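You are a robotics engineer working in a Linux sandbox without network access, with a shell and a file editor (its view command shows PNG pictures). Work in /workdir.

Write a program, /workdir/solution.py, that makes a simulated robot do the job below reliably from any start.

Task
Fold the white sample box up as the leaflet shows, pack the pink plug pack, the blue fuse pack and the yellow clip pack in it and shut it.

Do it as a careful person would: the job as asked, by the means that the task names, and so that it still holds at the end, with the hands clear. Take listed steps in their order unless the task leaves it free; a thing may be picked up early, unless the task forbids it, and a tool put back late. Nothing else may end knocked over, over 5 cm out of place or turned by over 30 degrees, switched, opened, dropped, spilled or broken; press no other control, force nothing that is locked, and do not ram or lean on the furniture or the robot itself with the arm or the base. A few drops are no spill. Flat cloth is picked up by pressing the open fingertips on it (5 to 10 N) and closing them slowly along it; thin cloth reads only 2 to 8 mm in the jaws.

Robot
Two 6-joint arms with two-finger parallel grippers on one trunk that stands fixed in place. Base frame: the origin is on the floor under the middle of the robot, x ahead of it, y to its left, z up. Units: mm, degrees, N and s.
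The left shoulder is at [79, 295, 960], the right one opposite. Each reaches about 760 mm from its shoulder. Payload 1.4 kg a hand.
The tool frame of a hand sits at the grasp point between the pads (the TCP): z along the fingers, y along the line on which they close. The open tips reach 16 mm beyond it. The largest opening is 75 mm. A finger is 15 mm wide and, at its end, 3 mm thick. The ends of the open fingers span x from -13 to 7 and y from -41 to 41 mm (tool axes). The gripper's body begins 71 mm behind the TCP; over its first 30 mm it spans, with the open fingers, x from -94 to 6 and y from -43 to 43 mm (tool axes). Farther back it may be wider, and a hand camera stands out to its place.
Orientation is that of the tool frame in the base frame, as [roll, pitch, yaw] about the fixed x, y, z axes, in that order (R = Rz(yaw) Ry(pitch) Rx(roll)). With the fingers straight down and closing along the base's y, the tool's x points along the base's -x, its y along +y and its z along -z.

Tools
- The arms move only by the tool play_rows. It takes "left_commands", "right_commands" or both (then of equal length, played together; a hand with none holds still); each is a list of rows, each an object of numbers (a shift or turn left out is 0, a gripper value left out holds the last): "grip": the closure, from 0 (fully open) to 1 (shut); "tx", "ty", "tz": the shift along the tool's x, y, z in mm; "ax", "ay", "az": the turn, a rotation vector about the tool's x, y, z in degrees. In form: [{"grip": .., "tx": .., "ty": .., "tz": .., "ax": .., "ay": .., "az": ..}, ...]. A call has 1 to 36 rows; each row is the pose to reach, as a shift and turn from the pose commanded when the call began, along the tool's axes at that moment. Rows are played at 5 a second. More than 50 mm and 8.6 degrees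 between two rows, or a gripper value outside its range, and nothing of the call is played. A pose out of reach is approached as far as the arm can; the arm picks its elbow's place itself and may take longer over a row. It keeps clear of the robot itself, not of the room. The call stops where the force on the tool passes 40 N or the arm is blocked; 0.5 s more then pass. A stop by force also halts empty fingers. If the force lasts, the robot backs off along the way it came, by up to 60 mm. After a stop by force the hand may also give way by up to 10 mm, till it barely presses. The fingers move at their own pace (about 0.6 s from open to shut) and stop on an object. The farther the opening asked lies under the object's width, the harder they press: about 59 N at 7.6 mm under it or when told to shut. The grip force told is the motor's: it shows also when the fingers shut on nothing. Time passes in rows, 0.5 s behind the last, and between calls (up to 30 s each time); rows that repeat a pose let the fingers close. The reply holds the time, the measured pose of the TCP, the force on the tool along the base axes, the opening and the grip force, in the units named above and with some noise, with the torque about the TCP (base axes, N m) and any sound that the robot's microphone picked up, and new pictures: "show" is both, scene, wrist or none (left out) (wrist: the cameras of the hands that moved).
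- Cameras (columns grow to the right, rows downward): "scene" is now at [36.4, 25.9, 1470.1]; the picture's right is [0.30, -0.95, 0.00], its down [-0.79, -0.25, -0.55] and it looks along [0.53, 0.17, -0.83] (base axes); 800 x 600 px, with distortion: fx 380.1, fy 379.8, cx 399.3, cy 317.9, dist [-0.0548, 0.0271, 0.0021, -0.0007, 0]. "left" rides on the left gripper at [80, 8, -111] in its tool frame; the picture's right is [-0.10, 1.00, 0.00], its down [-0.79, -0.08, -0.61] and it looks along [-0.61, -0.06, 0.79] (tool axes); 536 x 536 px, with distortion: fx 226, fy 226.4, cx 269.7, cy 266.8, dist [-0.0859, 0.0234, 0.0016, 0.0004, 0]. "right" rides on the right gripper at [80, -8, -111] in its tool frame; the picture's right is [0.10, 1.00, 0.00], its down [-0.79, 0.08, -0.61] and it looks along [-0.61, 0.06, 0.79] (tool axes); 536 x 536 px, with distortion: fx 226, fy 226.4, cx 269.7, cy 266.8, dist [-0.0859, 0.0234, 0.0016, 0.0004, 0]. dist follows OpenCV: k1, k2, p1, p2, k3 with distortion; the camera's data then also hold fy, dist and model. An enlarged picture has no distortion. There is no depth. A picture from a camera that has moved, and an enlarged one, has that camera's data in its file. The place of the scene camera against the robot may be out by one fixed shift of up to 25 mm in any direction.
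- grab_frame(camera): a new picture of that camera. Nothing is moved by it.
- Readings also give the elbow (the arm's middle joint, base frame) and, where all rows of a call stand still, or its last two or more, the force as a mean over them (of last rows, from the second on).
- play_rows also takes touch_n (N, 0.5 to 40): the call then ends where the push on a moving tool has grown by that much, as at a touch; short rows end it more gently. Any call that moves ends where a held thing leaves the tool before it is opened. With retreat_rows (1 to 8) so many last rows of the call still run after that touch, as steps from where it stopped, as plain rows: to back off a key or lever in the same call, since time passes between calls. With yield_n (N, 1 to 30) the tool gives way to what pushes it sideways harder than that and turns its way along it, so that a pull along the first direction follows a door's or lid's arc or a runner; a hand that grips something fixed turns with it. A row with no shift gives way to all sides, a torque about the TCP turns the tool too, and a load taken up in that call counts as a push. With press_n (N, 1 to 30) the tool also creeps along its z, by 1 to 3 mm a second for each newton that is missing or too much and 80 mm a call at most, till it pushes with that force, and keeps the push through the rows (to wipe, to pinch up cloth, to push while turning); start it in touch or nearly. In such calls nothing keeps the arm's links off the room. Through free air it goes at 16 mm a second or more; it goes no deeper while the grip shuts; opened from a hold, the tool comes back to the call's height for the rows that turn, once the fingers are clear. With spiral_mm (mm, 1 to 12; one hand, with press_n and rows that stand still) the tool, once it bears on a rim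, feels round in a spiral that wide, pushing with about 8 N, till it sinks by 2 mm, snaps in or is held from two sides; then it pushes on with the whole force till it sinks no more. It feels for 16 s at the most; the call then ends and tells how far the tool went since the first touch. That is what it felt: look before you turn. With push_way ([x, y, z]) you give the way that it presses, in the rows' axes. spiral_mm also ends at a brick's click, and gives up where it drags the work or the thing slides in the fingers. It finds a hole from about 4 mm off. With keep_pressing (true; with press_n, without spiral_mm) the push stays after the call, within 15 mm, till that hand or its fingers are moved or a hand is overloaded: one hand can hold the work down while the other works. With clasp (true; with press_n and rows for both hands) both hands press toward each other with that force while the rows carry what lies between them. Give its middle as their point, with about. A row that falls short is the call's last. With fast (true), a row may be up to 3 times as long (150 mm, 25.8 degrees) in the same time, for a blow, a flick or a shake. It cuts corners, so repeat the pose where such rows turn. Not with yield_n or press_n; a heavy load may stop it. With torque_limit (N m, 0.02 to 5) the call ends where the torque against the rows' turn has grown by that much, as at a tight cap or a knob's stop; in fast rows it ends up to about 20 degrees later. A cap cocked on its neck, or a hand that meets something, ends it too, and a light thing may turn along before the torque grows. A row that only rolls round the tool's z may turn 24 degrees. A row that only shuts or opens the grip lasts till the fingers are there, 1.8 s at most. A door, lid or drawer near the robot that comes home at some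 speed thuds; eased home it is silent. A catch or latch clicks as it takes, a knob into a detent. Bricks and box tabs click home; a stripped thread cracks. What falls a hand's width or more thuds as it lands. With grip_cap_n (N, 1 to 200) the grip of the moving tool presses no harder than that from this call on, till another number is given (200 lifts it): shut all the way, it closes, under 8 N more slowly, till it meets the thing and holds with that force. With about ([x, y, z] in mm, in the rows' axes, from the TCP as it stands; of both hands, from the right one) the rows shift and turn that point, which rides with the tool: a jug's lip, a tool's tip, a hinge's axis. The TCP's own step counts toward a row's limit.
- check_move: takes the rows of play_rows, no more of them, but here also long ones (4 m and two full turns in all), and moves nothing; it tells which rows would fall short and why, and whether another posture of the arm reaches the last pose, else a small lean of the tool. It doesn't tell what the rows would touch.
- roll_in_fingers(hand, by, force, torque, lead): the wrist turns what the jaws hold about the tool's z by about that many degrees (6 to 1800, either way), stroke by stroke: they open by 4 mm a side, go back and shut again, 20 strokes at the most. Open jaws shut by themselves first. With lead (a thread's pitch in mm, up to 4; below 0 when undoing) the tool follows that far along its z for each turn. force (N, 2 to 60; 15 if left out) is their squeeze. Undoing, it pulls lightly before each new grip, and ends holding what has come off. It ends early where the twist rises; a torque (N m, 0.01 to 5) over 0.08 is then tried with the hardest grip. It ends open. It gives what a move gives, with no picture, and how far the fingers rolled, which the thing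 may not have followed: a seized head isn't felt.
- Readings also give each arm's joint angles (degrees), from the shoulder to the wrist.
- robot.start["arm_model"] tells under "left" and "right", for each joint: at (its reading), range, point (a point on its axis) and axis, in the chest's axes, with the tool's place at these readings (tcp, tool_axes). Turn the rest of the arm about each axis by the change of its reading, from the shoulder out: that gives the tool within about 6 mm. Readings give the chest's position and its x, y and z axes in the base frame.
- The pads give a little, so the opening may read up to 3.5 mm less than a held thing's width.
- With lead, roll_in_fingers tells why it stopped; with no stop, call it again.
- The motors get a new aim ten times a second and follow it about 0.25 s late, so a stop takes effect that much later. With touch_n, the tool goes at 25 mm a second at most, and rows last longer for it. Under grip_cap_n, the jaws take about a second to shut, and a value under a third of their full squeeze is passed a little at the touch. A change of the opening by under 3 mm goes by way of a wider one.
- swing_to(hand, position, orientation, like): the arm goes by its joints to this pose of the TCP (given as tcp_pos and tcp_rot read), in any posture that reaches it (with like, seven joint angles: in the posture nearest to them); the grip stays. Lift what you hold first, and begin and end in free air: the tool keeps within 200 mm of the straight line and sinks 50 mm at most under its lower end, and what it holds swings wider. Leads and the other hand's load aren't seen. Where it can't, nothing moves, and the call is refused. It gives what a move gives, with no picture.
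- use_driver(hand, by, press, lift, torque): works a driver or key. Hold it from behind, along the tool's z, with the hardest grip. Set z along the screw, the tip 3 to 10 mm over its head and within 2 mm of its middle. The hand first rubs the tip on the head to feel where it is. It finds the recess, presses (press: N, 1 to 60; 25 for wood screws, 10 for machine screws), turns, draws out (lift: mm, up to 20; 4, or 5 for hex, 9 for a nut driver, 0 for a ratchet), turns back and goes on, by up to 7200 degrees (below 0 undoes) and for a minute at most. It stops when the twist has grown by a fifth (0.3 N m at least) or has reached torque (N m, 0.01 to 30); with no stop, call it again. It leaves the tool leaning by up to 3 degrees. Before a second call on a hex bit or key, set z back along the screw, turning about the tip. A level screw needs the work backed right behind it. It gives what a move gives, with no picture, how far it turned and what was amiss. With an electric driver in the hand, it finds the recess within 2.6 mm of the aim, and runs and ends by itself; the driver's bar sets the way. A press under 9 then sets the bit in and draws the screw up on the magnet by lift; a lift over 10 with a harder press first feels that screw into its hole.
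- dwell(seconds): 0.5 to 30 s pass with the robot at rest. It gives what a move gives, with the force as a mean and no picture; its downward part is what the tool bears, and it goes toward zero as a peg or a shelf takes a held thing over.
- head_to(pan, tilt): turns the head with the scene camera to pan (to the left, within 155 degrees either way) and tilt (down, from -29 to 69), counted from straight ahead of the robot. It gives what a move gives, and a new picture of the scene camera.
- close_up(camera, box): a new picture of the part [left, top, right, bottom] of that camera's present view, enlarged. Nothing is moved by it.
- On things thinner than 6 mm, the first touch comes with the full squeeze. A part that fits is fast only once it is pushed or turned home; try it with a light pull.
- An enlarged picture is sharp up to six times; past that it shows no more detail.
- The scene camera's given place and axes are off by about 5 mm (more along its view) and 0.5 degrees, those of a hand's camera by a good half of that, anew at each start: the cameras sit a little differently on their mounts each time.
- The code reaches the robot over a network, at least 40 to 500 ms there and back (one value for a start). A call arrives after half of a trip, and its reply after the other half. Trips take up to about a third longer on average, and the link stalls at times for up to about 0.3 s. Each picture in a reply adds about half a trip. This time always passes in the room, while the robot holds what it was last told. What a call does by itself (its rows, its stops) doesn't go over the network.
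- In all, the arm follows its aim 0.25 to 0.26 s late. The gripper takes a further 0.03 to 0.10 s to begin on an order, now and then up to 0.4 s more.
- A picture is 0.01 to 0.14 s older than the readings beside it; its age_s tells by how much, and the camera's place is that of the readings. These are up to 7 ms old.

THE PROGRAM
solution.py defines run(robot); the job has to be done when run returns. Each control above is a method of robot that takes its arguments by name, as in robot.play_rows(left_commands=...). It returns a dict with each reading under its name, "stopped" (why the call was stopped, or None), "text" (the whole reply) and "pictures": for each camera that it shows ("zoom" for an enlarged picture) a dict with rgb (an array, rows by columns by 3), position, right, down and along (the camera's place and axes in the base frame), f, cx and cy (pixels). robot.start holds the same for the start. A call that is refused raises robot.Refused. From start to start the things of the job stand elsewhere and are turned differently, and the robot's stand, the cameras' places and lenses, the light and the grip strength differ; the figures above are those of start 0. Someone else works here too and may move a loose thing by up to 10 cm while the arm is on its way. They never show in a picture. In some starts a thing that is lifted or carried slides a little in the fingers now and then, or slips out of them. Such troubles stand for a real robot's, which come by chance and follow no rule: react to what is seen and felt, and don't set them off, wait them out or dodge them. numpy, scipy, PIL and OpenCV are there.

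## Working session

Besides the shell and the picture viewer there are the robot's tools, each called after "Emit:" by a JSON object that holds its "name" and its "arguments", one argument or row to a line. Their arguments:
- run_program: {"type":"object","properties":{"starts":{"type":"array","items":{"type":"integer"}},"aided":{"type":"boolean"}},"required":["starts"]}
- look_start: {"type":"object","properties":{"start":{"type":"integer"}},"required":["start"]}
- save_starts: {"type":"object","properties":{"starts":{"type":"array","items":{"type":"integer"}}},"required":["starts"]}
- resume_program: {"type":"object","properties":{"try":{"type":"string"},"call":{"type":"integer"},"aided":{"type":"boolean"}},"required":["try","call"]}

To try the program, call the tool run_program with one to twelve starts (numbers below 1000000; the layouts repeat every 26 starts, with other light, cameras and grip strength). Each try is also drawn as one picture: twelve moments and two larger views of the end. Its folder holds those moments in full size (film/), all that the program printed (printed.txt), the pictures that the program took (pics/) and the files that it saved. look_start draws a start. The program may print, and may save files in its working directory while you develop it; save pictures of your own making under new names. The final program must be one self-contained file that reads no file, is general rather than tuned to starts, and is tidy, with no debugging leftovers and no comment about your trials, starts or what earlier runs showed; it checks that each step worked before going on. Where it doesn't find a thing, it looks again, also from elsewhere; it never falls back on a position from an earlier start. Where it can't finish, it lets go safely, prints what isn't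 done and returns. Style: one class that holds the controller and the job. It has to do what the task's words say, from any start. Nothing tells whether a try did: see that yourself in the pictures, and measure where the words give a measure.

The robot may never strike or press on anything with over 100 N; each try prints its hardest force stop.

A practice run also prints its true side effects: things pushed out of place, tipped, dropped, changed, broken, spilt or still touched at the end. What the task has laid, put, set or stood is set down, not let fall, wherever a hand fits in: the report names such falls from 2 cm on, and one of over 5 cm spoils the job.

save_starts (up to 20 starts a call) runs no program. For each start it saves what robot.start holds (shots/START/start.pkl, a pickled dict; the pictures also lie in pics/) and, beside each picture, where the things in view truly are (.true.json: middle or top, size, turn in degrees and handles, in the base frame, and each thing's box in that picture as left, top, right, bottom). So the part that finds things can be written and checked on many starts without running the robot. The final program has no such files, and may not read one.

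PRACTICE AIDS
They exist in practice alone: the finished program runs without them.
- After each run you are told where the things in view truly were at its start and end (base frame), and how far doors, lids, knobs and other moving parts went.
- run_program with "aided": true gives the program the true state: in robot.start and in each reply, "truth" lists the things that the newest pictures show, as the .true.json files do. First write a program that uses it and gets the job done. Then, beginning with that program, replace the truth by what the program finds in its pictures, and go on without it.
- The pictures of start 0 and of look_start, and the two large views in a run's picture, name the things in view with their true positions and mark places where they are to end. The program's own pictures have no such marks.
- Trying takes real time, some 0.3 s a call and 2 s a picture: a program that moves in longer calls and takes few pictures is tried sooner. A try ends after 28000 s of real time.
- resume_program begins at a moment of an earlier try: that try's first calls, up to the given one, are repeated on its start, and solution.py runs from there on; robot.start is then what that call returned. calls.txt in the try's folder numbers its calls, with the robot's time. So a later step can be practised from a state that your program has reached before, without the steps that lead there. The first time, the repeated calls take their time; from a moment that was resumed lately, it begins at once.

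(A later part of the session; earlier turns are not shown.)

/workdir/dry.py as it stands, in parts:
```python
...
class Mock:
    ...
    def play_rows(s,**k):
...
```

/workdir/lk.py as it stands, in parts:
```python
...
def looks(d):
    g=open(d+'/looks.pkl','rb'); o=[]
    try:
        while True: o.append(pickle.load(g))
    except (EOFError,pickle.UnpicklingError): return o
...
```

```bash
cd /workdir; awk '/way lid/{f=1} f' runs/074_start7/log.txt | grep '^#\|stopp\|block\|click\|thud' | sed 's/^# //; s/\[ */[/g; s/  */ /g; s/\. / /g; s/\.\]/]/g' | cut -c1-150 | head -120
```

```text
 way lid ('right', 'front', 1) 8
 way lid ('left', 'back', -1) -8
523 glance 0.55 [1.8 -1.6 1 ]
 follow right [3.4 31 -14 0 0 -1.5]
525 r [5.5 -57.7 51.5] F [3 2 1] w27 back=0 lid=-0 FW=88 
527 r [4.8 -57 27.2] F [1 0 1] w27 back=0 lid=-0 FW=88 
529 r [6.2 -58.3 27 ] F [-1 -2 1] w9 back=0 lid=-0 FW=88 
531 r [6.8 -66.4 31.7] F [1 1 -1] w9 back=-0 lid=-0 FW=88 tilt 14
 follow left [122 45 -45 0 0 -1.5]
534 l [4.6 240.8 11.1] F [-1 -0 0] w0 lid=-0 flap=56 FW=88 tilt 14
536 l [5.3 192 13.5] F [-1 -1 0] w0 back=-0 lid=-0 flap=56 NW=92 FW=88 tilt 14
538 l [7.3 183.4 50.2] F [1 1 -0] w0 back=4 lid=3 flap=56 NW=92 FW=88 tilt 14
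 follow right [-3.3 27 0 0 0 8 ]
540 r [6.4 -59.6 27.6] F [-2 -3 -1] w9 back=17 lid=12 flap=56 NW=92 FW=88 
542 r [5.5 -60 24.4] F [-0 -1 10] w9 back=18 lid=12 flap=56 NW=92 FW=88 
 follow left [-28 127 -42 0 2 1]
544 l [5.9 166.3 80.7] F [-1 0 -1] w0 back=30 lid=13 flap=55 NW=92 FW=88 
546 l [6.2 139.7 106.8] F [-1 1 -1] w0 back=44 lid=12 flap=55 NW=92 FW=88 
548 l [4.8 115.3 117.5] F [3 2 -0] w0 back=57 lid=11 flap=55 NW=92 FW=88 
550 l [3.2 67.4 131.7] F [1 2 -2] w0 back=80 lid=10 flap=55 NW=92 FW=88 
552 l [4.1 33.6 126.4] F [-0 1 1] w0 back=91 lid=17 flap=55 NW=92 FW=88 
 follow right [4 34 -48 0 0.5 0 ]
554 r [6.1 -59.2 27.3] F [-2 -4 0] w9 back=91 lid=18 flap=55 NW=92 FW=88 
556 r [5.8 -56.4 29.3] F [-2 -2 -0] w24 back=91 lid=15 flap=55 NW=92 FW=88 
558 r [4 -55.4 36.4] F [2 1 0] w28 back=91 lid=15 flap=55 NW=92 FW=88 
560 r [3.3 -53.4 43.4] F [0 -0 -0] w40 back=91 lid=13 flap=55 NW=92 FW=88 
562 r [6.3 -55.7 47.6] F [2 -1 -1] w40 back=91 lid=15 flap=55 NW=92 FW=88 
564 r [7.5 -64.6 40.6] F [0 -1 3] w10 back=85 lid=9 flap=55 NW=92 FW=88 tilt 21
 follow left [-70 92 -28 0 1 2]
566 l [2.7 8.1 114.5] F [-3 3 2] w0 back=91 lid=32 flap=55 NW=92 FW=88 tilt 24
568 l [2.9 0.8 101.8] F [-2 5 7] w0 back=91 lid=51 flap=55 NW=92 FW=88 tilt 23
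570 l [2.9 -0.2 101.5] F [-2 7 8] w0 back=91 lid=51 flap=55 NW=92 FW=88 tilt 23
572 l [3.4 -0.7 100.8] F [-3 8 11] w0 back=91 lid=51 flap=54 NW=92 FW=88 tilt 23
574 l [4.1 -0.5 99.5] F [-5 11 13] w0 back=91 lid=51 flap=52 NW=92 FW=88 tilt 22
 follow right [-36 112.9 -33 34 1.3 2.2]
576 r [10.5 -90.3 43.1] F [4 1 -2] w9 back=91 lid=54 flap=41 NW=92 FW=88 tilt 17
577 play_rows 1372.8 [([0.1, -0.6, 0.4], 0.0), ([-0.6, 0.2, 0.7], 0.0)] ['stopped in row 6 (right hand): the held thing left the tool; the commanded p
578 r [10.7 -99.5 90.8] F [-1 0 1] w0 back=88 lid=47 flap=45 NW=92 FW=88 
580 r [2.1 -94.4 101.2] F [0 -0 -2] w0 back=88 lid=47 flap=45 NW=92 FW=88 
582 r [4.8 -77.3 113.7] F [-1 -7 0] w34 back=73 lid=48 flap=50 NW=92 FW=88 
584 r [5.7 -70 97.3] F [-1 -7 0] w34 back=67 lid=54 flap=77 NW=92 FW=88 
586 r [6.1 -67.2 98.5] F [0 -7 -1] w33 back=67 lid=52 flap=80 NW=92 FW=88 
588 r [6.6 -63.4 103.8] F [2 -5 -1] w33 back=67 lid=49 flap=79 NW=92 FW=88 
590 r [6.8 -62.7 105.2] F [1 -7 -0] w33 back=67 lid=48 flap=79 NW=92 FW=88 
592 r [6.8 -58.5 97.3] F [2 -6 -0] w33 back=66 lid=48 flap=94 NW=92 FW=88 
 follow left [12 0 -8 0 0 15]
594 l [7.5 3 126.4] F [-1 -1 -2] w0 back=61 lid=28 flap=55 NW=92 FW=88 
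596 l [6.5 91 117.4] F [1 -1 0] w0 back=50 lid=28 flap=55 NW=92 FW=88 
598 l [8.7 90.6 24.3] F [2 -1 0] w0 back=50 lid=28 flap=55 NW=92 FW=88 
600 l [6.4 90.3 19.3] F [-1 1 1] w0 back=50 lid=28 flap=55 NW=92 FW=88 
602 l [4.3 91.4 13.7] F [-0 -1 0] w0 back=50 lid=28 flap=55 NW=92 FW=88 
604 l [4.9 92.5 9.8] F [-1 -0 0] w0 back=50 lid=28 flap=55 NW=92 FW=88 
606 l [8.3 73.7 6.1] F [-3 1 -0] w0 back=50 lid=28 flap=55 NW=92 FW=88 
608 l [5.6 74.4 3.4] F [1 0 0] w0 back=50 lid=28 flap=55 NW=92 FW=88 
610 l [4.2 74.6 1.1] F [1 1 6] w0 back=50 lid=28 flap=55 NW=92 FW=88 
612 l [2.4 75.8 -0.3] F [1 1 21] w0 back=50 lid=28 flap=55 NW=92 FW=88 
 follow right [-38 75 0 34 0 0]
614 r [-3.1 -36.4 90 ] F [-1 0 1] w34 back=50 lid=28 flap=55 NW=92 FW=88 
616 r [2.6 -37.7 94.1] F [-3 -1 0] w34 back=50 lid=28 flap=55 NW=92 FW=88 
618 r [4.4 -36.8 98.1] F [-1 -1 1] w34 back=50 lid=28 flap=55 NW=92 FW=88 
620 r [5 -33.5 92 ] F [1 -0 1] w31 back=50 lid=28 flap=55 NW=92 FW=88 
622 r [5.1 -34.6 89 ] F [-1 -1 1] w31 back=50 lid=28 flap=55 NW=92 FW=88 
624 r [5.8 -33.1 83.8] F [1 -0 1] w27 back=50 lid=28 flap=55 NW=92 FW=88 
626 r [5.8 -33.7 82.1] F [1 0 0] w27 back=50 lid=28 flap=55 NW=92 FW=88 
628 r [5 -31.4 77 ] F [-1 -0 1] w27 back=50 lid=28 flap=55 NW=92 FW=88 
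630 r [4.9 -33.4 75 ] F [0 0 1] w27 back=50 lid=28 flap=55 NW=92 FW=88 
632 r [6.1 -36.7 66.8] F [0 -0 1] w27 back=50 lid=28 flap=55 NW=92 FW=88 
634 r [5.9 -41.9 58.3] F [0 0 0] w27 back=50 lid=28 NW=92 FW=88 
636 r [5.4 -51.6 49.3] F [1 1 -1] w31 back=50 lid=28 NW=92 FW=88 
638 r [3.9 -54.5 43.3] F [-1 -1 0] w34 back=50 lid=28 FW=88 
640 r [5.6 -48.4 48.6] F [-2 -1 -1] w34 back=50 lid=28 NW=92 FW=88 
642 r [6 -44.2 51.4] F [-2 -1 1] w34 back=50 lid=28 NW=92 FW=88 
644 r [5.3 -41.7 54.5] F [-1 0 0] w34 back=50 lid=28 NW=92 FW=88 
646 r [3.1 -45.6 46.2] F [-1 -2 -0] w34 back=50 lid=28 NW=92 FW=88 
648 r [1.1 -50.6 24.4] F [-1 -1 1] w34 back=38 lid=28 FW=87 
650 r [5 -41.3 42.3] F [2 2 -1] w34 back=38 lid=28 NW=92 FW=87 
652 r [3 -40.9 70.8] F [1 2 0] w34 back=38 lid=28 flap=55 NW=92 FW=87 
 follow left [30 100 -12 0 0 0]
654 l [8.7 72.8 18.5] F [-1 0 -1] w0 back=41 lid=28 flap=55 NW=92 FW=87 
656 l [9.1 72.1 16.6] F [1 0 1] w0 back=41 lid=28 flap=55 NW=92 FW=87 
658 l [5.3 73.7 9.8] F [2 -0 -0] w0 back=41 lid=28 flap=55 NW=92 FW=87 
660 l [5.2 73.1 7.1] F [-3 1 1] w0 back=41 lid=28 flap=55 NW=92 FW=87 
662 l [3.8 92.8 6.7] F [2 -2 -1] w0 back=41 lid=28 flap=55 NW=92 FW=87 
664 l [7.1 92.5 114.5] F [-1 -0 -1] w0 back=41 lid=28 flap=55 NW=92 FW=87 
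672 glance 0.00 [0 0 0]
673 LOOK t1448/1632/185 0.12 0.68 0.64 0.0 c-0.11 [-29.2 -78.6 -3.2] back=98 lid=90/28 flap=87/55 NFE=78/90 
 MISREAD lid
 way lid ('right', 'front', 1) 8
 way lid ('left', 'back', -1) -8
677 glance 0.22 [-1.4 0 0 ]
680 LOOK t1472/1644/186 0.44 0.0 [-30.2 -78.6 -3.3] 
 follow right [4 34 -48 0 0.5 0 ]
684 r [5.8 -65.1 34 ] F [-1 -1 1] w0 back=41 lid=28 FW=87 
 follow left [-28 127 -42 0 2 1]
688 l [1.4 60 128.3] F [2 -0 -0] w0 back=38 lid=23 flap=60 NW=92 FW=87 
690 l [4.9 63.8 133.8] F [-2 0 -1] w0 lid=23 flap=60 NW=92 FW=87 
692 l [5.6 35.6 126.8] F [-0 1 0] w0 lid=23 flap=60 NW=92 FW=87 
 follow left [-70 92 -28 0 1 2]
694 l [1.1 4.4 108.3] F [-2 1 -0] w0 lid=23 NW=92 FW=87 
696 l [1.7 -6 86.3] F [-2 1 1] w0 back=38 lid=23 NW=92 
698 l [3.4 -7.9 89.9] F [-4 2 0] w0 back=38 lid=23 FW=87 
700 l [5.6 -8.8 91.6] F [-2 1 0] w0 back=38 lid=23 FW=87 
 follow right [-36 112.9 -33 34 1.3 2.2]
702 r [6.3 -85.9 41.6] F [1 -0 -1] w0 back=38 lid=23 FW=87 
704 r [5.9 -92.1 104.8] F [2 1 -2] w0 back=38 lid=23 FW=87 
706 r [7.4 -49.5 129.3] F [-2 -1 -0] w34 back=38 lid=23 FW=87 
708 r [6.2 -45.9 116.4] F [0 -1 1] w34 back=38 lid=23 FW=87 
710 r [4.9 -45.4 114.6] F [0 1 0] w34 back=38 lid=23 FW=87 
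712 r [-0.4 -40.9 97.3] F [-0 -0 1] w34 back=38 lid=23 FW=87 
 follow left [12 0 -8 0 0 15]
714 l [5.9 0.2 112.3] F [2 -1 0] w0 lid=23 NW=92 FW=87 
716 l [3.4 93.1 99 ] F [0 0 0] w0 back=38 lid=23 flap=60 NW=92 FW=87 
718 l [8.5 93.2 9.4] F [-0 -1 1] w0 back=21 lid=25 flap=62 NW=92 FW=83 tilt 16
720 l [8.1 91.5 9.1] F [2 -0 0] w0 back=21 lid=25 NW=92 FW=83 tilt 15
722 l [5.8 75.5 4.5] F [4 -1 3] w0 back=19 lid=24 NW=92 FW=83 tilt 19
724 l [4.9 76 2.9] F [-0 2 8] w0 back=19 lid=24 NW=92 FW=83 tilt 19
726 l [3.5 76.4 2.1] F [2 1 22] w0 back=19 lid=24 NW=92 FW=83 tilt 19
 follow right [-38 75 0 34 0 0]
728 r [-0.7 -39.4 94.1] F [-1 -1 0] w34 back=19 lid=24 NW=92 FW=83 tilt 19
730 r [0.1 -38.6 94.5] F [-2 -1 0] w34 back=19 lid=24 NW=92 FW=83 tilt 19
```

```bash
cd /workdir; cat > tl <<'E'
#!/bin/bash
# lid trace: tl RUN nlines
awk '/way lid/{f=1} f' runs/$1/log.txt | grep '^#\|stopp\|block\|click\|thud' | grep -v 'way lid\|glance' | sed 's/^# //; s/\[ */[/g; s/  */ /g; s/\. / /g; s/\.\]/]/g; s/NW=[0-9]* //; s/FW=[0-9]* //; s/back=/b/; s/lid=/l/; s/flap=/f/; s/play_rows.*\[.\(stopped\|heard\)/\1/; s/follow \(.\).*\[/== \1 [/' | cut -c1-70 | sed -n "${3:-1},$2p" | paste - - | expand -t 72 | sed 's/   */  | /'
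E
chmod +x tl; for s in 2 10 0; do echo START $s; ./tl 074_start$s 44; done
```

```text
START 2
537 LOOK t1148/1283/140 0.75 [0.4 -0.4 2.3]  | == r [3.4 31 -14 0 0 -1.5]
540 r [5.7 -57.5 52.4] F [1 1 2] w28 b0 l-0  | 542 r [6.2 -57.3 28.1] F [0 -0 0] w28 b0 l-0 
544 r [4.9 -58.1 26.4] F [-1 -0 0] w9 b0 l-0  | 546 r [9.9 -65.4 33.6] F [1 0 0] w9 b-0 l-0 tilt 14
 == l [122 45 -45 0 0 -1.5]  | 549 l [6.5 241.5 12.1] F [0 -0 1] w0 l-0 f53 tilt 14
551 l [5.3 192.7 13.3] F [2 1 -1] w0 b-0 l-0 f53 tilt 14  | 553 l [7.1 183 49.7] F [1 0 -1] w0 b4 l3 f53 tilt 13
 == r [-3.3 27 0 0 0 8 ]  | 555 r [7.9 -59.8 27.7] F [-2 -2 1] w9 b17 l12 f52 
557 r [7.6 -59.5 28.5] F [-1 -2 -1] w9 b18 l12 f52  | 559 r [5.4 -60.5 24.8] F [4 0 10] w9 b18 l12 f52 
 == l [-28 127 -42 0 2 1]  | 561 l [5.7 163.7 82.8] F [1 1 -2] w0 b25 l20 f52 
563 l [5.6 142.6 104 ] F [-1 1 -1] w0 b33 l25 f52  | 565 l [5.4 115.3 119.5] F [-2 1 0] w0 b48 l24 f52 
567 l [4.6 66.8 135.2] F [-2 2 0] w0 b71 l23 f52  | 569 l [4.7 34 126.1] F [-1 2 0] w0 b88 l22 f52 
 == r [4 34 -48 0 0.5 0 ]  | 571 r [6.6 -57.9 28.5] F [-1 -1 -2] w9 b90 l21 f52 
573 r [8.2 -54.6 30.1] F [-2 -2 -0] w24 b90 l18 f52  | 575 r [6.4 -50.8 37.4] F [3 0 0] w28 b91 l19 f52 
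577 r [6.9 -46.2 47 ] F [1 -1 0] w40 b91 l19 f52  | 579 r [8.3 -51.8 52.2] F [-0 -1 -0] w40 b91 l19 f52 
581 r [7.7 -63.8 37.9] F [-1 -1 2] w10 b82 l15 f52 tilt 24  | == l [-70 92 -28 0 1 2]
583 l [3.8 7.2 118.1] F [-2 2 2] w0 b91 l28 f52 tilt 28  | 585 l [4 1.3 107.5] F [-2 7 9] w0 b91 l46 f52 tilt 28
587 l [4.9 -0.1 107.3] F [-1 9 12] w0 b91 l45 f53 tilt 28  | 589 l [6.2 -3.3 106.8] F [-5 12 15] w0 b92 l45 f53 tilt 28
591 l [6.6 -3.9 106.8] F [-3 12 15] w0 b92 l45 f53 tilt 28  | == r [-36 112.9 -33 34 1.3 2.2]
593 r [11.6 -93.4 40.1] F [3 -1 -3] w10 b92 l48 f44 tilt 23  | 594 stopped in row 6 (right hand): the held thing left the tool; the c
595 r [7.8 -102.4 99 ] F [-0 -0 0] w0 b82 l43 f42  | 597 r [8.1 -95.3 105.9] F [-4 1 1] w0 b82 l43 f42 
599 r [12.4 -67.4 126 ] F [0 -3 -0] w34 b76 l35 f34  | 601 r [6.7 -42.5 116.1] F [-3 -0 0] w34 b66 l26 f37 
603 r [7.1 -43.8 115.8] F [2 -1 -0] w34 b65 l26 f38  | 605 r [-0.6 -38.6 92.7] F [3 0 1] w34 b65 l26 f39 
 == l [12 0 -8 0 0 15]  | 607 l [10.1 -0.7 125.4] F [-1 0 -0] w0 b57 l26 f39 
START 10
 == r [3.4 31 -14 0 0 -1.5]  | 587 r [7.1 -56.7 58 ] F [-1 -2 0] w27 b0 l-0 
589 r [6.2 -57.8 54.1] F [0 0 0] w27 b0 l-0  | 591 r [5.7 -58 24.3] F [1 -1 -0] w27 b0 l-0 
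593 r [4.8 -59 24 ] F [0 1 0] w27 b0 l-0  | 595 r [3.5 -60.1 24.2] F [-2 -2 1] w27 b0 l-0 
597 r [6.1 -58 29.2] F [-2 -4 -1] w27 b0 l-0  | 599 r [6.4 -56.8 28.7] F [0 0 1] w9 b0 l-0 
601 r [8.9 -64.8 33.7] F [-2 -1 -0] w9 b-0 f56 tilt 14  | == l [122 45 -45 0 0 -1.5]
607 l [3.8 242.7 10.7] F [-1 -1 1] w0 l-0 f56 tilt 14  | 609 l [6.4 191.4 13.3] F [0 2 -1] w0 l-0 f56 tilt 14
611 l [5.6 181.7 48.9] F [-0 0 -0] w0 b4 l3 f56 tilt 14  | == r [-3.3 27 0 0 0 8 ]
613 r [7.9 -58.3 28.2] F [-3 -4 0] w9 b19 l12 f56  | 615 r [7.6 -57.5 28.5] F [1 0 1] w9 b19 l12 f56 
617 r [7.4 -57.5 28.3] F [-0 -0 1] w9 b19 l12 f56  | 619 r [7.2 -57.4 28.1] F [1 -0 2] w9 b19 l12 f56 
621 r [6.6 -58.3 26.3] F [3 2 10] w9 b19 l12 f56  | == l [-28 127 -42 0 2 1]
623 l [6.2 164.8 81.6] F [0 2 1] w0 b30 l13 f56 tilt 2  | 625 l [5.5 141.4 105.7] F [3 2 -2] w0 b43 l12 f56 tilt 2
627 l [5.2 115.3 118.2] F [1 1 -1] w0 b57 l11 f56 tilt 2  | 629 l [5.1 67.2 132.4] F [1 2 2] w0 b81 l10 f56 
631 l [4.7 34.8 128.2] F [0 1 1] w0 b91 l17 f56  | == r [4 34 -48 0 0.5 0 ]
633 r [5.9 -58.4 29.6] F [-2 -2 -0] w9 b91 l18 f56  | 635 r [6.9 -55.2 28.6] F [-2 -3 -0] w24 b91 l15 f56 
637 r [4.5 -54.1 38.3] F [2 2 -1] w28 b91 l15 f56  | 639 r [4.1 -51.5 44.2] F [0 -1 1] w40 b91 l14 f56 
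641 r [6 -55.1 46.7] F [1 -1 -1] w40 b91 l14 f56  | 643 r [8.7 -66.1 39.1] F [-1 -1 3] w9 b85 l9 f56 tilt 19
 == l [-70 92 -28 0 1 2]  | 645 l [3.7 8.8 114 ] F [-1 2 2] w0 b91 l32 f56 tilt 21
647 l [3.7 0.6 99.8] F [-3 6 9] w0 b91 l53 f54 tilt 21  | 649 l [4.1 1.8 96.9] F [-3 10 10] w0 b91 l54 f49 tilt 19
651 l [4.9 3.3 92.4] F [-3 12 12] w0 b91 l56 f41 tilt 16  | 653 l [5 3.7 91.1] F [-2 10 11] w0 b91 l56 f39 tilt 16
 == r [-36 112.9 -33 34 1.3 2.2]  | 655 r [8.5 -91.1 41.5] F [2 -1 -2] w9 b91 l56 f38 tilt 14
656 stopped in row 6 (right hand): the held thing left the tool; the c  | 657 r [11.4 -97 91.6] F [-2 -2 0] w0 b88 l46 f45 
659 r [7.3 -93.5 102.4] F [-2 -1 -1] w0 b87 l46 f45  | 661 r [7.2 -85.7 104.5] F [-0 -8 1] w34 b67 l61 f44 
START 0
586 LOOK t1436/1565/194 0.58 0.0 [-43.7 -119.7 2.4]  | == r [3.4 31 -14 0 0 -1.5]
591 r [6.7 -57.6 57.4] F [-0 1 0] w27 b0 l-0  | 593 r [6.5 -59.3 27.7] F [-1 -4 -1] w27 b0 l-0 
595 r [4.8 -60.6 27.6] F [-0 -1 -0] w27 b0 l-0  | 597 r [6.4 -56.9 32.7] F [-1 -2 0] w27 b0 l-0 
599 r [5.4 -60.2 26.6] F [0 1 -0] w9 b0 l0  | 601 r [9 -65.4 37.1] F [0 3 -2] w9 b-0 l0 tilt 14
 == l [122 45 -45 0 0 -1.5]  | 606 l [7.1 246.3 14.9] F [-3 -3 2] w0 l0 f53 tilt 14
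608 l [5.5 193 13.9] F [0 1 0] w0 b-0 l0 f53 tilt 14  | 610 l [8.1 185.6 52.6] F [0 1 -0] w0 b5 l4 f53 tilt 14
 == r [-3.3 27 0 0 0 8 ]  | 612 r [6.3 -62.4 30.5] F [-1 -3 0] w9 b16 l14 f53 
614 r [6.2 -60.7 29.1] F [-1 -5 0] w9 b17 l14 f53  | 616 r [5.8 -60.1 29.1] F [-1 -3 -1] w9 b17 l14 f53 
618 r [5.9 -59.9 29.1] F [1 -3 -1] w9 b17 l14 f53  | 620 r [3.6 -62.1 24 ] F [0 -3 8] w9 b18 l13 f53 
 == l [-28 127 -42 0 2 1]  | 622 l [8 166.3 85.4] F [-2 -1 -1] w0 l15 f53 
624 l [8.1 144.7 108 ] F [2 3 -2] w0 l15 f53  | 626 l [6.9 119 118.7] F [2 3 0] w0 b55 l14 f53 
628 l [2.9 67.6 134.3] F [2 3 -0] w0 b81 l12 f53  | 630 l [1.8 34.8 126 ] F [2 3 -0] w0 b91 l20 f53 
 == r [4 34 -48 0 0.5 0 ]  | 632 r [5.7 -61.8 25.5] F [-0 -2 -1] w9 b91 l20 f53 
634 r [5.5 -59.7 24.8] F [-0 1 1] w24 b91 l16 f53  | 636 r [1.7 -54.9 38.6] F [1 2 0] w28 b91 l18 f53 
638 r [2.9 -53.5 44.7] F [0 1 -1] w40 b91 l16 f53  | 640 r [4 -56.6 47.7] F [-0 1 0] w40 b91 l18 f53 
642 r [3.5 -65.1 38.5] F [-1 -2 2] w10 b86 l11 f53 tilt 24  | == l [-70 92 -28 0 1 2]
644 l [3 10.5 116.4] F [1 3 4] w0 b91 l36 f53 tilt 29  | 646 l [8.3 5.1 111.2] F [-7 8 15] w0 b91 l44 f53 tilt 29
648 l [10.1 4.1 110.5] F [-7 9 17] w0 b92 l43 f53 tilt 29  | 650 l [15 2.5 110.5] F [-6 10 16] w0 b92 l43 f53 tilt 29
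652 l [16.5 1.6 110.3] F [-7 10 18] w0 b92 l43 f53 tilt 28  | == r [-36 112.9 -33 34 1.3 2.2]
654 r [12.6 -95.7 39.9] F [2 1 0] w10 b92 l43 f53 tilt 23  | 656 r [-3 -129.2 64.6] F [-0 -1 -4] w10 b91 l42 f53 tilt 4
658 r [5.1 -53.8 125.9] F [-1 -4 0] w34 b62 l24 f43 tilt 4  | 660 r [5.2 -48.2 115.5] F [-1 -3 0] w34 b62 l24 f35 tilt 3
662 r [5.3 -47.6 115.5] F [-0 -6 1] w34 b62 l25 f33 tilt 3  | 664 r [1.1 -46.4 95.6] F [1 -0 -0] w34 b62 l25 f43 tilt 4
```

```bash
cd /workdir; for s in 4 6 9; do echo START $s; ./tl 074_start$s 22; done; echo START 12; ./tl 074_start12 100
```

```text
START 4
 == r [3.4 31 -14 0 0 -1.5]  | 577 r [8.5 -57.3 58.6] F [1 0 1] w27 b0 l-0 
579 r [6.9 -59.1 55.5] F [1 0 0] w27 b0 l-0  | 581 r [6.5 -58.7 31.8] F [-0 0 -0] w27 b0 l-0 
583 r [8 -59.8 30.8] F [-1 -1 -0] w9 b-0 l0  | 585 r [13.1 -67.4 41.6] F [2 3 -2] w9 b-0 f51 tilt 14
 == l [122 45 -45 0 0 -1.5]  | 588 l [3.8 244.3 11.2] F [0 -0 -0] w0 l-0 f51 tilt 14
590 l [4.6 190.7 14.4] F [2 1 -1] w0 b-0 l-0 f51 tilt 14  | 592 l [6.2 181.5 48 ] F [-0 -1 0] w0 b4 l4 f52 tilt 14
 == r [-3.3 27 0 0 0 8 ]  | 594 r [11 -61.8 34.1] F [-3 -4 0] w9 b14 l14 f51 tilt 2
596 r [10.2 -61.4 33.3] F [3 1 -1] w9 b15 l14 f51  | 598 r [8 -60.4 30.5] F [-3 -3 1] w9 b16 l14 f51 
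600 r [7.7 -60.4 30.8] F [-0 -2 2] w9 b16 l14 f51  | 602 r [5.7 -59.8 27.8] F [2 -1 11] w9 b16 l14 f51 
 == l [-28 127 -42 0 2 1]  | 604 l [6.2 164.1 81.5] F [2 1 -2] w0 b18 l28 f51 
606 l [5.7 142.5 102.4] F [1 2 -1] w0 b20 l43 f51  | 608 l [4.7 116.8 116.5] F [3 3 -0] w0 b20 l59 f51 
610 l [2.9 67.7 134.5] F [1 1 -0] w0 l82 f51  | 612 l [3.7 34.4 129.7] F [-1 0 2] w0 l91 f64 
START 6
 == r [3.4 31 -14 0 0 -1.5]  | 647 r [5.6 -58.1 55.2] F [-1 -0 1] w27 b0 l-0 
649 r [7.2 -58.8 31.1] F [1 1 1] w27 b0 l-0  | 651 r [5.9 -59.1 27.7] F [-0 -0 1] w9 b0 l-0 
653 r [10.3 -65.8 37.6] F [3 -0 -1] w9 b-0 l-0 f54 tilt 14  | == l [122 45 -45 0 0 -1.5]
656 l [4.7 241.1 10.7] F [1 -0 0] w0 l-0 f54 tilt 14  | 658 l [5.8 191.8 14.4] F [-1 -0 0] w0 b-0 l-0 f54 tilt 13
660 l [5.9 182.3 49.1] F [-3 0 0] w0 b4 l3 f54 tilt 14  | == r [-3.3 27 0 0 0 8 ]
662 r [7.1 -61 30.7] F [-3 -2 0] w9 b16 l13 f54  | 664 r [6.7 -60.3 29.7] F [-1 -2 -1] w9 b16 l13 f54 
666 r [6.6 -60.1 30.9] F [-0 -1 -1] w9 b16 l13 f54  | 668 r [6.5 -59.4 29.4] F [-1 -3 -0] w9 b16 l14 f54 
670 r [3.6 -57.9 23.6] F [0 -2 9] w9 b17 l14 f54  | == l [-28 127 -42 0 2 1]
672 l [5.3 164.7 80.5] F [0 0 -2] w0 b18 l29 f53  | 674 l [5.7 142.8 104 ] F [-1 2 -2] w0 l45 f53 
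676 l [5.2 116 118.3] F [0 0 -1] w0 l61 f53  | 678 l [6.8 64.5 137.6] F [-2 1 0] w0 l82 f53 
680 l [5.2 32 127.5] F [3 1 0] w0 l57 f58  | == r [4 34 -48 0 0.5 0 ]
START 9
 == r [3.4 31 -14 0 0 -1.5]  | 805 r [4.5 -58.1 56.6] F [0 1 0] w27 b-0 l0 
807 r [6.1 -57.4 31.7] F [-3 -1 -0] w27 b-0 l0  | 809 r [4 -57.5 28.3] F [-1 -0 -0] w9 b0 l-0 
811 r [8.2 -68.4 38.4] F [3 0 -2] w9 b-0 l-0 tilt 14  | == l [122 45 -45 0 0 -1.5]
817 l [3.8 243.5 11.7] F [0 0 0] w0 l-0 f54 tilt 13  | 819 l [3 193.2 11.6] F [2 1 0] w0 l-0 f54 tilt 13
821 l [10.2 181.7 52.1] F [2 0 -1] w0 b4 l3 f54 tilt 13  | == r [-3.3 27 0 0 0 8 ]
823 r [6.9 -62.6 32.6] F [-6 -2 0] w9 b12 l17 f54 tilt 2  | 825 r [7.1 -61.4 32 ] F [-0 -1 -0] w9 b12 l18 f54 
827 r [6.8 -60.5 31.5] F [4 0 -0] w9 b12 l19 f54  | 829 r [6.4 -60.1 30.7] F [-0 -1 -0] w9 b12 l19 f54 
831 r [3.5 -58.3 24.4] F [1 -2 12] w9 b12 l20 f54  | == l [-28 127 -42 0 2 1]
833 l [7.6 165.4 82.1] F [-0 1 -2] w0 b13 l34 f54  | 835 l [5.6 142.8 104 ] F [1 1 -2] w0 l51 f54 
837 l [4 116.1 118.7] F [-1 0 -2] w0 l68 f54  | 839 l [5.4 63.3 136.5] F [-2 1 -0] w0 l88 f54 
841 l [3.4 32.9 125 ] F [-1 1 -0] w0 l44  | == r [4 34 -48 0 0.5 0 ]
START 12
 == r [3.4 31 -14 0 0 -1.5]  | 560 r [7.2 -58.4 57.1] F [-2 -1 -1] w27 b0 l-0 
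562 r [6.8 -57.9 30.7] F [-2 -0 1] w27 b0 l-0  | 564 r [6.9 -59.3 29.7] F [-2 -1 0] w9 b-0 l-0 
566 r [11.8 -65.4 39.9] F [5 2 -2] w9 b-0 f53 tilt 14  | == l [122 45 -45 0 0 -1.5]
570 l [5 242.5 9.4] F [-0 0 2] w0 l-0 f53 tilt 14  | 572 l [6.5 193 14.2] F [3 2 -0] w0 l-0 f53 tilt 14
574 l [6.6 183.9 49.5] F [2 2 -1] w0 b3 l2 f53 tilt 14  | == r [-3.3 27 0 0 0 8 ]
576 r [7.9 -61.6 30.3] F [-3 -3 -1] w9 l12 f53  | 578 r [7.5 -60.4 30.1] F [-2 -3 0] w9 l12 f53 
580 r [7 -60.3 30 ] F [-3 -3 -1] w9 l12 f53  | 582 r [6.4 -59.6 30.5] F [2 1 1] w9 l12 f53 
584 r [3.8 -59.2 27 ] F [2 0 11] w9 l12 f53  | == l [-28 127 -42 0 2 1]
586 l [5.7 162.9 81.9] F [1 1 -3] w0 l12 f53  | 588 l [4.9 140.7 103.6] F [2 1 -2] w0 l12 f53 
590 l [4.6 117.3 117.8] F [-1 0 -2] w0 b55 l12 f53  | 592 l [7.5 68.8 133.7] F [-0 1 -0] w0 b79 l10 f53 
594 l [7.7 32.5 129.3] F [-2 1 0] w0 b91 l17 f53  | == r [4 34 -48 0 0.5 0 ]
596 r [6.2 -59.6 30.3] F [-1 -1 -1] w9 b91 l18 f53  | 598 r [5.8 -57.7 30.8] F [-3 -3 -0] w24 b91 l15 f53 
600 r [3.6 -54.5 38 ] F [-0 -0 -1] w28 b91 l15 f53  | 602 r [4.6 -53.2 45.9] F [-0 -2 -0] w40 b91 l14 f53 
604 r [7.8 -56.3 51.8] F [0 -1 1] w40 b91 l15 f53  | 606 r [10.5 -67.2 42.3] F [-1 -1 2] w10 b83 l9 f53 tilt 22
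 == l [-70 92 -28 0 1 2]  | 608 l [6 6.2 116.1] F [-0 1 4] w0 b91 l29 f53 tilt 24
610 l [6.1 -0.8 103.1] F [-1 6 8] w0 b91 l48 f52 tilt 24  | 612 l [6.4 -1.6 102.3] F [-3 8 10] w0 b91 l48 f51 tilt 23
614 l [7.3 -0.7 98.8] F [-1 10 12] w0 b91 l49 f45 tilt 21  | 616 l [8.9 3 89.2] F [0 9 10] w0 b91 l55 f23 tilt 16
 == r [-36 112.9 -33 34 1.3 2.2]  | 618 r [12.3 -94.1 44.8] F [-0 0 -1] w9 b91 l56 f22 tilt 14
619 stopped in row 6 (right hand): the held thing left the tool; the c  | 620 r [10.2 -102.2 92.8] F [-0 -0 0] w0 b90 l47 f39 
622 r [4.8 -97.3 100.6] F [-1 -1 -1] w0 b90 l47 f39  | 624 r [8.1 -82.1 117.8] F [-5 -9 2] w34 b76 l48 f36 
626 r [9.4 -75.4 106.7] F [-1 -6 1] w34 b65 l59 f50  | 628 r [9.6 -74.4 107 ] F [-2 -7 1] w34 b64 l59 f53 
630 r [10.2 -70.6 110.8] F [4 -7 -1] w34 b62 l59 f52  | 632 r [10.6 -68.3 118.8] F [3 -5 1] w34 b61 l60 f35 
634 r [-16.2 -27.7 94.9] F [-2 -2 1] w34 b57 l30 f39  | == l [12 0 -8 0 0 15]
636 l [8.8 -1.3 123 ] F [1 1 -1] w0 b52 l30 f39  | 638 l [10.8 90.7 112.1] F [0 -1 1] w0 b51 l30 f39 
640 l [8.8 90.6 19.4] F [1 0 1] w0 b51 l30 f39  | 642 l [6.3 91 13.2] F [-0 0 0] w0 b51 l30 f39 
644 l [5.2 91.8 11 ] F [1 -1 0] w0 b51 l30 f39  | 646 l [5.4 74.2 5.4] F [-2 -0 0] w0 b51 l30 f39 
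648 l [4.9 74.8 0.3] F [1 1 6] w0 b51 l30 f39  | 650 l [4.1 76.6 -2.1] F [2 1 20] w0 b51 l30 f39 
 == r [-38 75 0 34 0 0]  | 652 r [-9.9 -33.8 80 ] F [-1 -0 -0] w34 b51 l30 f39 
654 r [-5.2 -36.4 85.5] F [-3 -0 -0] w34 b51 l30 f39  | 656 r [0.9 -38.4 91.5] F [-1 0 -0] w34 b51 l30 f39 
658 r [3.7 -39.4 94.8] F [-3 -1 -1] w34 b51 l30 f39  | 660 r [3.1 -31.9 90.8] F [1 2 -0] w31 b51 l30 f39 
662 r [5.2 -35.8 90.5] F [2 1 0] w31 b51 l30 f39  | 664 r [2.1 -33.5 81.3] F [1 0 0] w27 b51 l30 f39 
666 r [2.8 -35.4 81.2] F [1 0 -0] w27 b51 l30 f39  | 668 r [2.1 -37.4 79.9] F [-0 0 -0] w27 b51 l30 f39 
670 r [2.3 -37.7 79.8] F [-0 0 -0] w27 b51 l30 f39  | 672 r [3.8 -32.1 81.5] F [2 1 0] w27 b51 l30 f39 
674 r [1.8 -35.3 75.9] F [-1 -0 1] w27 b51 l30 f39  | 676 r [1.8 -35.3 75.8] F [0 0 1] w27 b51 l30 f39 
678 r [1.7 -35.4 75.7] F [0 -0 0] w27 b51 l30 f39  | 680 r [2.7 -37.3 69.9] F [1 -0 1] w27 b51 l30 f39 
682 r [3.2 -37.1 69.1] F [-0 0 0] w27 b51 l30 f39  | 684 r [3.2 -37.1 69 ] F [-0 1 0] w27 b51 l30 f39 
686 r [3.3 -37.2 67.6] F [0 -0 1] w27 b51 l30 f39  | 688 r [4 -41.9 60.4] F [1 -1 1] w27 b51 l30 f39 
690 r [9.3 -60.1 50 ] F [-2 -0 -1] w31 b51 l30  | 692 r [6.9 -62.6 47 ] F [-3 -1 0] w34 b51 l30 
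694 r [5.6 -58.1 50.3] F [-1 0 -0] w34 b51 l30  | 696 r [5.6 -53.1 50 ] F [-2 -1 0] w34 b51 l30 f39 
698 r [5.3 -48.2 48.6] F [-4 -3 -0] w34 b51 l30 f39  | 700 r [-2.7 -48.3 35 ] F [-2 -1 -1] w34 b51 l30 
702 r [-7.3 -48.4 21.4] F [-1 -1 4] w34 b43 l30  | 704 r [2.8 -42.2 42.2] F [-1 -0 0] w34 b43 l29 f39 
706 r [3.4 -40.7 72.2] F [1 1 -0] w34 b42 l28 f39  | == l [30 100 -12 0 0 0]
708 l [9.7 72.5 13.4] F [-1 0 -0] w0 b42 l28 f39  | 710 l [9.4 71 10.6] F [-1 0 0] w0 b42 l28 f39 
712 l [6.1 73.2 7.2] F [1 0 0] w0 b42 l28 f39  | 714 l [5.6 72.8 5.6] F [-0 -1 0] w0 b42 l28 f39 
716 l [4.5 92.8 6.8] F [2 0 0] w0 b42 l28 f39  | 718 l [9.8 90.2 110.4] F [2 0 -1] w0 b42 l28 f39 
726 LOOK t1820/1934/212 0.09 0.63 0.56 0.12 c-0.17 [-39.6 -114.4 -4.9]  | MISREAD lid
 MISREAD back  | 735 LOOK t1853/1951/215 0.45 0.42 [-39.8 -113.9 -4.7] 
 == r [3.4 31 -14 0 0 -1.5]  | 739 r [6.2 -59.4 52.1] F [-0 0 1] w27 b42 l28 
741 r [5.4 -59.2 27.1] F [-1 -0 0] w27 b42 l28  | 743 r [5.2 -59.9 24.1] F [0 -0 0] w9 b42 l28 
745 r [7.2 -64.4 33.2] F [-1 -0 -1] w9 b42 l28 tilt 14  | == l [122 45 -45 0 0 -1.5]
```

```bash
cd /workdir; cat lk.py; python3 - <<'E'
from lk import *
import glob
for s in (0,2,4,6,7,9,10,12):
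    d='runs/074_start%d'%s
    L=looks(d)
    print('start',s)
    for l in L:
        T=l['truth']
        if T and ('back ear' in l['panels'][0] or l['panels'][0] in('rim','flap')):
            print('  ',l['n'],l['panels'][0],' '.join('%s=%.0f/%s'%(k[:1]+k.split()[1][0],l['got'][k],'%.0f'%T[k] if k in T else '-') for k in ('near back ear','far back ear','near side','far side')))
E
```

```text
from st import *
def looks(d):
    g=open(d+'/looks.pkl','rb'); o=[]
    try:
        while True: o.append(pickle.load(g))
    except (EOFError,pickle.UnpicklingError): return o
def picsof(d):
    C=[int(l.split()[0]) for l in open(d+'/log.txt') if re.match(r'\d+ (grab_frame|close_up|head_to)',l)]
    K={int(l.split()[0]):l.split()[1] for l in open(d+'/log.txt') if re.match(r'\d+ ',l)}
    F=sorted(glob.glob(d+'/pics/*.png'),key=lambda f:int(f.split('/')[-1].split('_')[0]))
    return dict(zip(C,F[-len(C):])),K
start 0
   159 far back ear nb=0/-1 fb=86/86 ns=78/79 fs=62/-
   172 near back ear nb=88/89 fb=86/86 ns=72/73 fs=62/-
   242 rim nb=88/89 fb=86/86 ns=78/80 fs=75/-
   288 rim nb=88/89 fb=86/86 ns=78/80 fs=75/-
   378 rim nb=86/85 fb=84/82 ns=88/91 fs=92/-
   483 flap nb=84/85 fb=82/82 ns=90/91 fs=90/-
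   495 flap nb=84/85 fb=82/82 ns=90/91 fs=90/-
start 2
   196 far back ear nb=0/-1 fb=90/- ns=80/- fs=66/-
   210 near back ear nb=91/91 fb=90/- ns=70/- fs=66/-
   269 rim nb=91/- fb=90/- ns=80/- fs=76/-
   314 rim nb=91/- fb=90/- ns=80/- fs=76/-
   394 rim nb=83/- fb=82/- ns=88/- fs=90/-
   445 flap nb=83/- fb=82/- ns=88/- fs=90/-
   456 flap nb=83/- fb=82/- ns=88/- fs=90/-
start 4
   147 far back ear nb=0/-1 fb=86/87 ns=78/79 fs=66/-
   160 near back ear nb=92/92 fb=86/86 ns=69/70 fs=66/-
   219 rim nb=92/92 fb=86/86 ns=79/80 fs=77/-
   260 rim nb=92/92 fb=86/86 ns=79/79 fs=75/-
   346 rim nb=92/92 fb=86/87 ns=88/92 fs=92/-
   398 rim nb=92/93 fb=86/87 ns=88/92 fs=92/-
   476 flap nb=92/92 fb=86/86 ns=88/92 fs=92/-
   489 flap nb=92/92 fb=86/86 ns=88/92 fs=92/-
start 6
   175 far back ear nb=0/0 fb=86/88 ns=76/- fs=64/-
   190 near back ear nb=89/92 fb=86/88 ns=68/- fs=64/-
   248 rim nb=89/92 fb=86/88 ns=77/- fs=77/-
   258 rim nb=89/92 fb=86/88 ns=77/- fs=77/-
   279 rim nb=89/92 fb=86/88 ns=77/- fs=77/-
   300 rim nb=89/92 fb=86/88 ns=77/- fs=77/-
   342 rim nb=89/92 fb=86/88 ns=77/- fs=77/-
   421 rim nb=91/92 fb=86/88 ns=80/- fs=80/-
   515 rim nb=91/92 fb=86/87 ns=88/- fs=88/-
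   575 flap nb=91/92 fb=86/87 ns=88/- fs=88/-
   586 flap nb=91/92 fb=86/87 ns=88/- fs=88/-
start 7
   160 far back ear nb=0/-0 fb=86/- ns=77/- fs=64/-
   177 near back ear nb=94/94 fb=86/- ns=68/- fs=64/-
   239 rim nb=94/94 fb=86/- ns=78/- fs=78/-
   248 rim nb=94/94 fb=86/- ns=78/- fs=78/-
   282 rim nb=94/94 fb=86/- ns=78/- fs=76/-
   361 rim nb=92/91 fb=84/- ns=88/- fs=88/-
   434 flap nb=92/90 fb=84/- ns=88/- fs=90/-
   444 flap nb=92/90 fb=84/- ns=88/- fs=90/-
   455 flap nb=92/90 fb=84/- ns=88/- fs=90/-
start 9
   145 far back ear nb=0/-1 fb=86/87 ns=78/80 fs=66/-
   159 near back ear nb=92/93 fb=86/87 ns=70/72 fs=66/-
   230 rim nb=92/93 fb=86/87 ns=79/- fs=75/-
   243 rim nb=92/93 fb=86/87 ns=79/- fs=75/-
   284 rim nb=92/93 fb=86/87 ns=79/- fs=75/-
   393 rim nb=92/93 fb=86/87 ns=80/81 fs=80/-
   467 rim nb=92/93 fb=84/85 ns=80/81 fs=80/-
   534 rim nb=92/92 fb=86/71 ns=80/81 fs=96/-
   635 rim nb=84/83 fb=86/73 ns=88/- fs=88/-
   716 flap nb=82/83 fb=84/73 ns=88/- fs=88/-
   728 flap nb=84/83 fb=84/73 ns=88/- fs=88/-
start 10
   117 far back ear nb=0/0 fb=88/- ns=77/- fs=65/-
   131 near back ear nb=92/91 fb=88/- ns=67/- fs=65/-
   187 rim nb=92/91 fb=88/- ns=78/- fs=77/-
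   208 rim nb=92/91 fb=88/- ns=78/- fs=77/-
   228 rim nb=92/91 fb=88/- ns=78/- fs=77/-
   262 rim nb=92/91 fb=88/- ns=78/- fs=77/-
   335 rim nb=84/84 fb=82/- ns=90/- fs=90/-
   422 rim nb=90/90 fb=86/- ns=88/- fs=94/-
   493 flap nb=90/90 fb=86/- ns=88/- fs=94/-
   504 flap nb=90/90 fb=86/- ns=88/- fs=94/-
start 12
   155 far back ear nb=0/-1 fb=87/88 ns=79/80 fs=68/-
   169 near back ear nb=95/96 fb=87/88 ns=70/71 fs=68/-
   233 rim nb=95/96 fb=87/87 ns=80/81 fs=82/-
   242 rim nb=95/96 fb=87/87 ns=80/81 fs=82/-
   278 rim nb=95/95 fb=87/87 ns=80/81 fs=82/-
   365 rim nb=95/94 fb=85/85 ns=88/89 fs=88/-
   469 flap nb=93/94 fb=85/85 ns=88/89 fs=88/-
   478 flap nb=93/94 fb=85/85 ns=88/- fs=88/-
   489 flap nb=93/94 fb=85/85 ns=88/- fs=88/-
```

```bash
cd /workdir; cat src/45_ears.py src/30_hold.py; ls runs/074_start4; tail -30 runs/074_start4/printed.txt | cut -c1-300
```

```text
    # ---------------------------------------------------------------- the ears

    def against(self, panel, angles, rotations, point, opening=0.0):
        """Poses in which the fingers touch a panel's outer face with their tip by a point of it, and where they touch."""
        frame, balls = self.panel_pose(panel, angles), self.finger_balls(opening)
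        local = placed([*point, 0], frame[:3, :3].T @ rotations, (0, 0, TIP))
        centres = moved_by(local, balls[:, :3])
        depths = centres[..., 2] + balls[:, 3] - 3 * np.maximum(outside(PANELS[panel][3], centres) - 2, 0)
        local[..., 2, 3] -= depths.max(-1)
        return frame @ local, np.take_along_axis(centres, depths.argmax(-1)[..., None, None], -2)[..., 0, :2]

    def ear_courses(self, ear):
        """The stages of an ear's sweep, the courses on which shut fingers can do it, and their merits.

        The fingers have to bear low on the ear and far from its crease, or the side tips inward and the ear jams.
        """
        side, (x, y), _, _ = PANELS[ear]
        angles = np.linspace(15, EAR_SWEEPS[y < 0], 8)
        stages = [{ear: -14}, {ear: 0}] + [{ear: a, side: np.interp(a, (55, 140), (84, 72))} for a in angles]
        way, lean, spin = (a.ravel() for a in np.meshgrid(np.arange(0, 360, 20), np.arange(8, 57, 8), np.arange(0, 360, 20)))
        rotations = turn("z", way) @ turn("y", lean) @ turn("z", spin) @ DOWN
        tools, touches = (np.stack(a, 1) for a in zip(*[
            self.against(ear, s, rotations, (np.sign(x) * np.interp(s[ear], (40, 100), (84, 87)), y + 35 * np.sign(y)))
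            for s in stages]))
        tools[..., 2, 3] += np.maximum(7.5 - moved_by(tools, [(0, 0, TIP)])[..., 0, 2], 0)
        heights, radii = np.moveaxis(abs(touches[:, 2:] - (np.sign(x) * 71.5, y)), -1, 0)
        tipping = (heights * np.cos(np.radians(angles)) / radii).max(1)
        merits = 0.5 * np.minimum(radii.min(1), 32) - 0.1 * lean - 30 * tipping
        good = np.flatnonzero((tipping < 0.75) & (radii.min(1) > 22))
        good = good[self.card_gap(self.bulk(HANDS[y < 0], tools[good], 0), [side, "floor"]).min(1) > 3]
        return stages, tools[good], merits[good]

    def ear_room(self, ear, courses):
        """How much room the hand at an ear's end of the box has on some courses, and over their ends."""
        tools = np.concatenate([courses[:, ::3], pose([0, 0, 50]) @ courses[:, [0, -6]]], 1)
        return self.hand_room(HANDS["front" in ear], tools, 0).min(1)

    def ear_strokes(self, ear):
        """The strokes that sweep an ear inward, best first, and some stages of the sweep."""
        hand, (stages, tools, merits) = HANDS["front" in ear], self.ear_courses(ear)
        aims = self.pushing(hand, tools, [self.panel_pose(ear, s)[:3, 2] * 1.7 * (s[ear] > 0) for s in stages])
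        room = self.ear_room(ear, tools)
        merits = merits + np.minimum(room, 15) + self.whims(len(room))
        return [(merits[k], hand, tools[k], aims[k], np.zeros(len(stages))) for k in np.argsort(-merits) if room[k] > -4], stages[3::2]

    def sweep_ear(self, ear):
        """Sweep an ear far into the box, so that it stays across the box's end."""
        end, (strokes, stages) = np.sign(PANELS[ear][1][1]), self.ear_strokes(ear)
        hand, tools, aims, _ = self.hold_for(strokes, [(0, -end * y) for y in (40, 85, 130)], 12, stages)
        self.travel(hand, pose([0, 0, 45]) @ tools[0], 0)
        self.push(hand, aims, 12.0)
        self.wait(7)
        self.move(hand, [*tools[:-7:-1], pose([0, 0, 50]) @ tools[-6]], 15.0)

    def fold_ear(self, ear, *later):
        def act():
            self.make_room(ear, *later)
            self.sweep_ear(ear)

        self.repeat(act, [ear, PANELS[ear][0]], lambda: self.angle[ear] >= 74, 5, "the box's %s would not fold in" % ear)

    def ear_press(self, ears):
        """Poses and openings in which the left fingers' backs press one or both back ears down from above.

        Each finger goes along with its ear's tip, which moves inward as the ear pulls its side upright.
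        """
        points = np.array([[apply(self.panel_pose(e, {PANELS[e][0]: a}), (np.sign(PANELS[e][1][0]) * 107, 100, CARD / 2))
                            for a in np.linspace(self.angle[PANELS[e][0]], 93, 3)] for e in ears])[:, [0, 0, 0, 0, 0, 1, 1, 2, 2]]
        middles, openings = points.mean(0), np.clip(np.ptp(points[..., 0], axis=0) - 3, 0, FULL_OPENING)
        middles[0, 2] += 16
        plans = []
        for spin, lean in product(range(-24, 25, 12), (40, 34)):
            tools = placed(middles, turn("z", spin) @ turn("x", -lean) @ turn("z", 90) @ DOWN, FINGER_BACK)
            room = min(self.reach_room("left", tools).min(), self.world_gap(self.bulk("left", tools, 0)).min() + 8, 15)
            plans.append((room - 0.3 * abs(spin) + 0.4 * lean, tools))
        return max(plans, key=lambda p: p[0])[1], list(openings)

    def press_ears(self, ears, force):
        """Hold one or both sides upright by their back ears."""
        (above, *tools), openings = self.ear_press(ears)
        self.approach("left", above, openings[0])
        forces = np.outer([0, 0.6, 0.65, 0.7, 0.75, 0.8, 0.9, 1], [0, 0, -force])
        self.push("left", self.pushing("left", np.array(tools), forces, FINGER_BACK), 8.0, openings[1:])
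        self.holder = "left"

    def right_side(self, side):
        """Press a side upright that has sagged while its ears were folded."""
        def act():
            self.press_ears([side.replace("side", "back ear")], 8)
            self.wait(4)

        self.repeat(act, [side], lambda: self.angle[side] >= 75, 2, None)

    # ---------------------------------------------------------------- holding the box down

    @staticmethod
    def merged(*bulks):
        """One set of balls out of several, each of which may hold many poses."""
        return (np.vstack([c.reshape(-1, 3) for c, _ in bulks]),
                np.concatenate([np.broadcast_to(r, c.shape[:-1]).ravel() for c, r in bulks]))

    def raised(self, angles=None):
        """The panels that do not lie flat."""
        return [n for n in PANELS if self.panel_pose(n, angles)[2, 2] < 0.99]

    def plan_hold(self, hand, spots, force, work, stages):
        """The best pose in which shut fingers press on one of some spots, and how much room it has.

        It keeps clear of the balls that the working hand sweeps, and of the panels at each of some stages.
        """
        spot, way, lean, spin = (a.ravel() for a in np.meshgrid(
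            range(len(spots)), np.arange(0, 360, 15), np.arange(10, 59, 8), np.arange(0, 360, 30)))
        rotations = turn("z", way) @ turn("y", lean) @ turn("z", spin) @ DOWN
        corners = np.c_[np.clip(-40 * rotations[:, 2, :2], (-6, -2.7), (7, 2.7)), np.full(len(spot), TIP)]
        tools = placed(np.array([[*s, CARD] for s in spots])[spot], rotations, corners)
        aims = self.pushing(hand, tools, [0, 0, -force])
        room = np.minimum(self.reach_room(hand, tools), self.reach_room(hand, aims) + 12)
        cost = 0.12 * lean + 1.0 * spot + self.whims(len(spot))
        best = (-np.inf, -np.inf, None)
        for k in np.argsort(cost - np.minimum(room, 25)):
            if min(room[k], 25) - cost[k] <= best[0]:
                break
            bulk = self.bulk(hand, tools[k], 0)
            least = min(25, room[k], self.world_gap(bulk) + 5, self.gap(bulk, work) - 12)
            if least - cost[k] > best[0]:
                least = min(least, self.gap(self.bulk(hand, aims[k], 0), work) - 10,
                            *(self.card_gap(bulk, self.raised(s), s) + 15 for s in stages if self.raised(s)))
            if least - cost[k] > best[0]:
                best = (least - cost[k], least, tools[k])
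        return best[1:]

    def hold_for(self, strokes, spots, force, stages):
        """Choose one of some strokes, and press the box down with the other hand, clear of it.

        A stroke is its merit, its hand, and that hand's poses, aims and openings.
        """
        best, tried = (-np.inf, None, None), []
        for stroke in strokes:
            merit, hand, tools, aims, openings = stroke[:5]
            if merit <= best[0] or len(tried) == 8:
                break
            if any(h == hand and norm(to_step(inv(t) @ tools[0])[3:]) < 35 for h, t in tried):
                continue
            tried.append((hand, tools[0]))
            some = np.linspace(0, len(tools) - 1, 5).round().astype(int)
            work = self.merged(*[self.bulk(hand, np.array([tools[k], aims[k], pose([0, 0, 45]) @ tools[k]]), openings[k])
                                 for k in some])
            room, hold = self.plan_hold(other(hand), spots, force, work, stages)
            if room > 5 and merit + min(room - 18, 0) > best[0]:
                best = (merit + min(room - 18, 0), stroke[1:], hold)
        _, stroke, hold = best
        if stroke is None:
            raise Astray("there is no room for both hands at the box")
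        holder = other(stroke[0])
        self.approach(holder, pose([0, 0, 14]) @ hold, 0)
        self.move(holder, [pose([0, 0, -4]) @ hold, self.pushing(holder, hold, [0, 0, -force])], 10.0)
        self.holder = holder
        return stroke

    def let_up(self, hand):
        """Take the load off the holding hand and lift it a little."""
        tool, self.holder = inv(self.box) @ self.where(hand), None
        self.move(hand, [tool, pose([0, 0, 18]) @ tool], 14.0)

calls.txt
film
film.png
log.txt
looks.pkl
pics
printed.txt
solution.py
states.pkl
Broke an attempt off: the left hand was stopped
Stopped: the lid would not stay shut. Not done: shutting the box.
```

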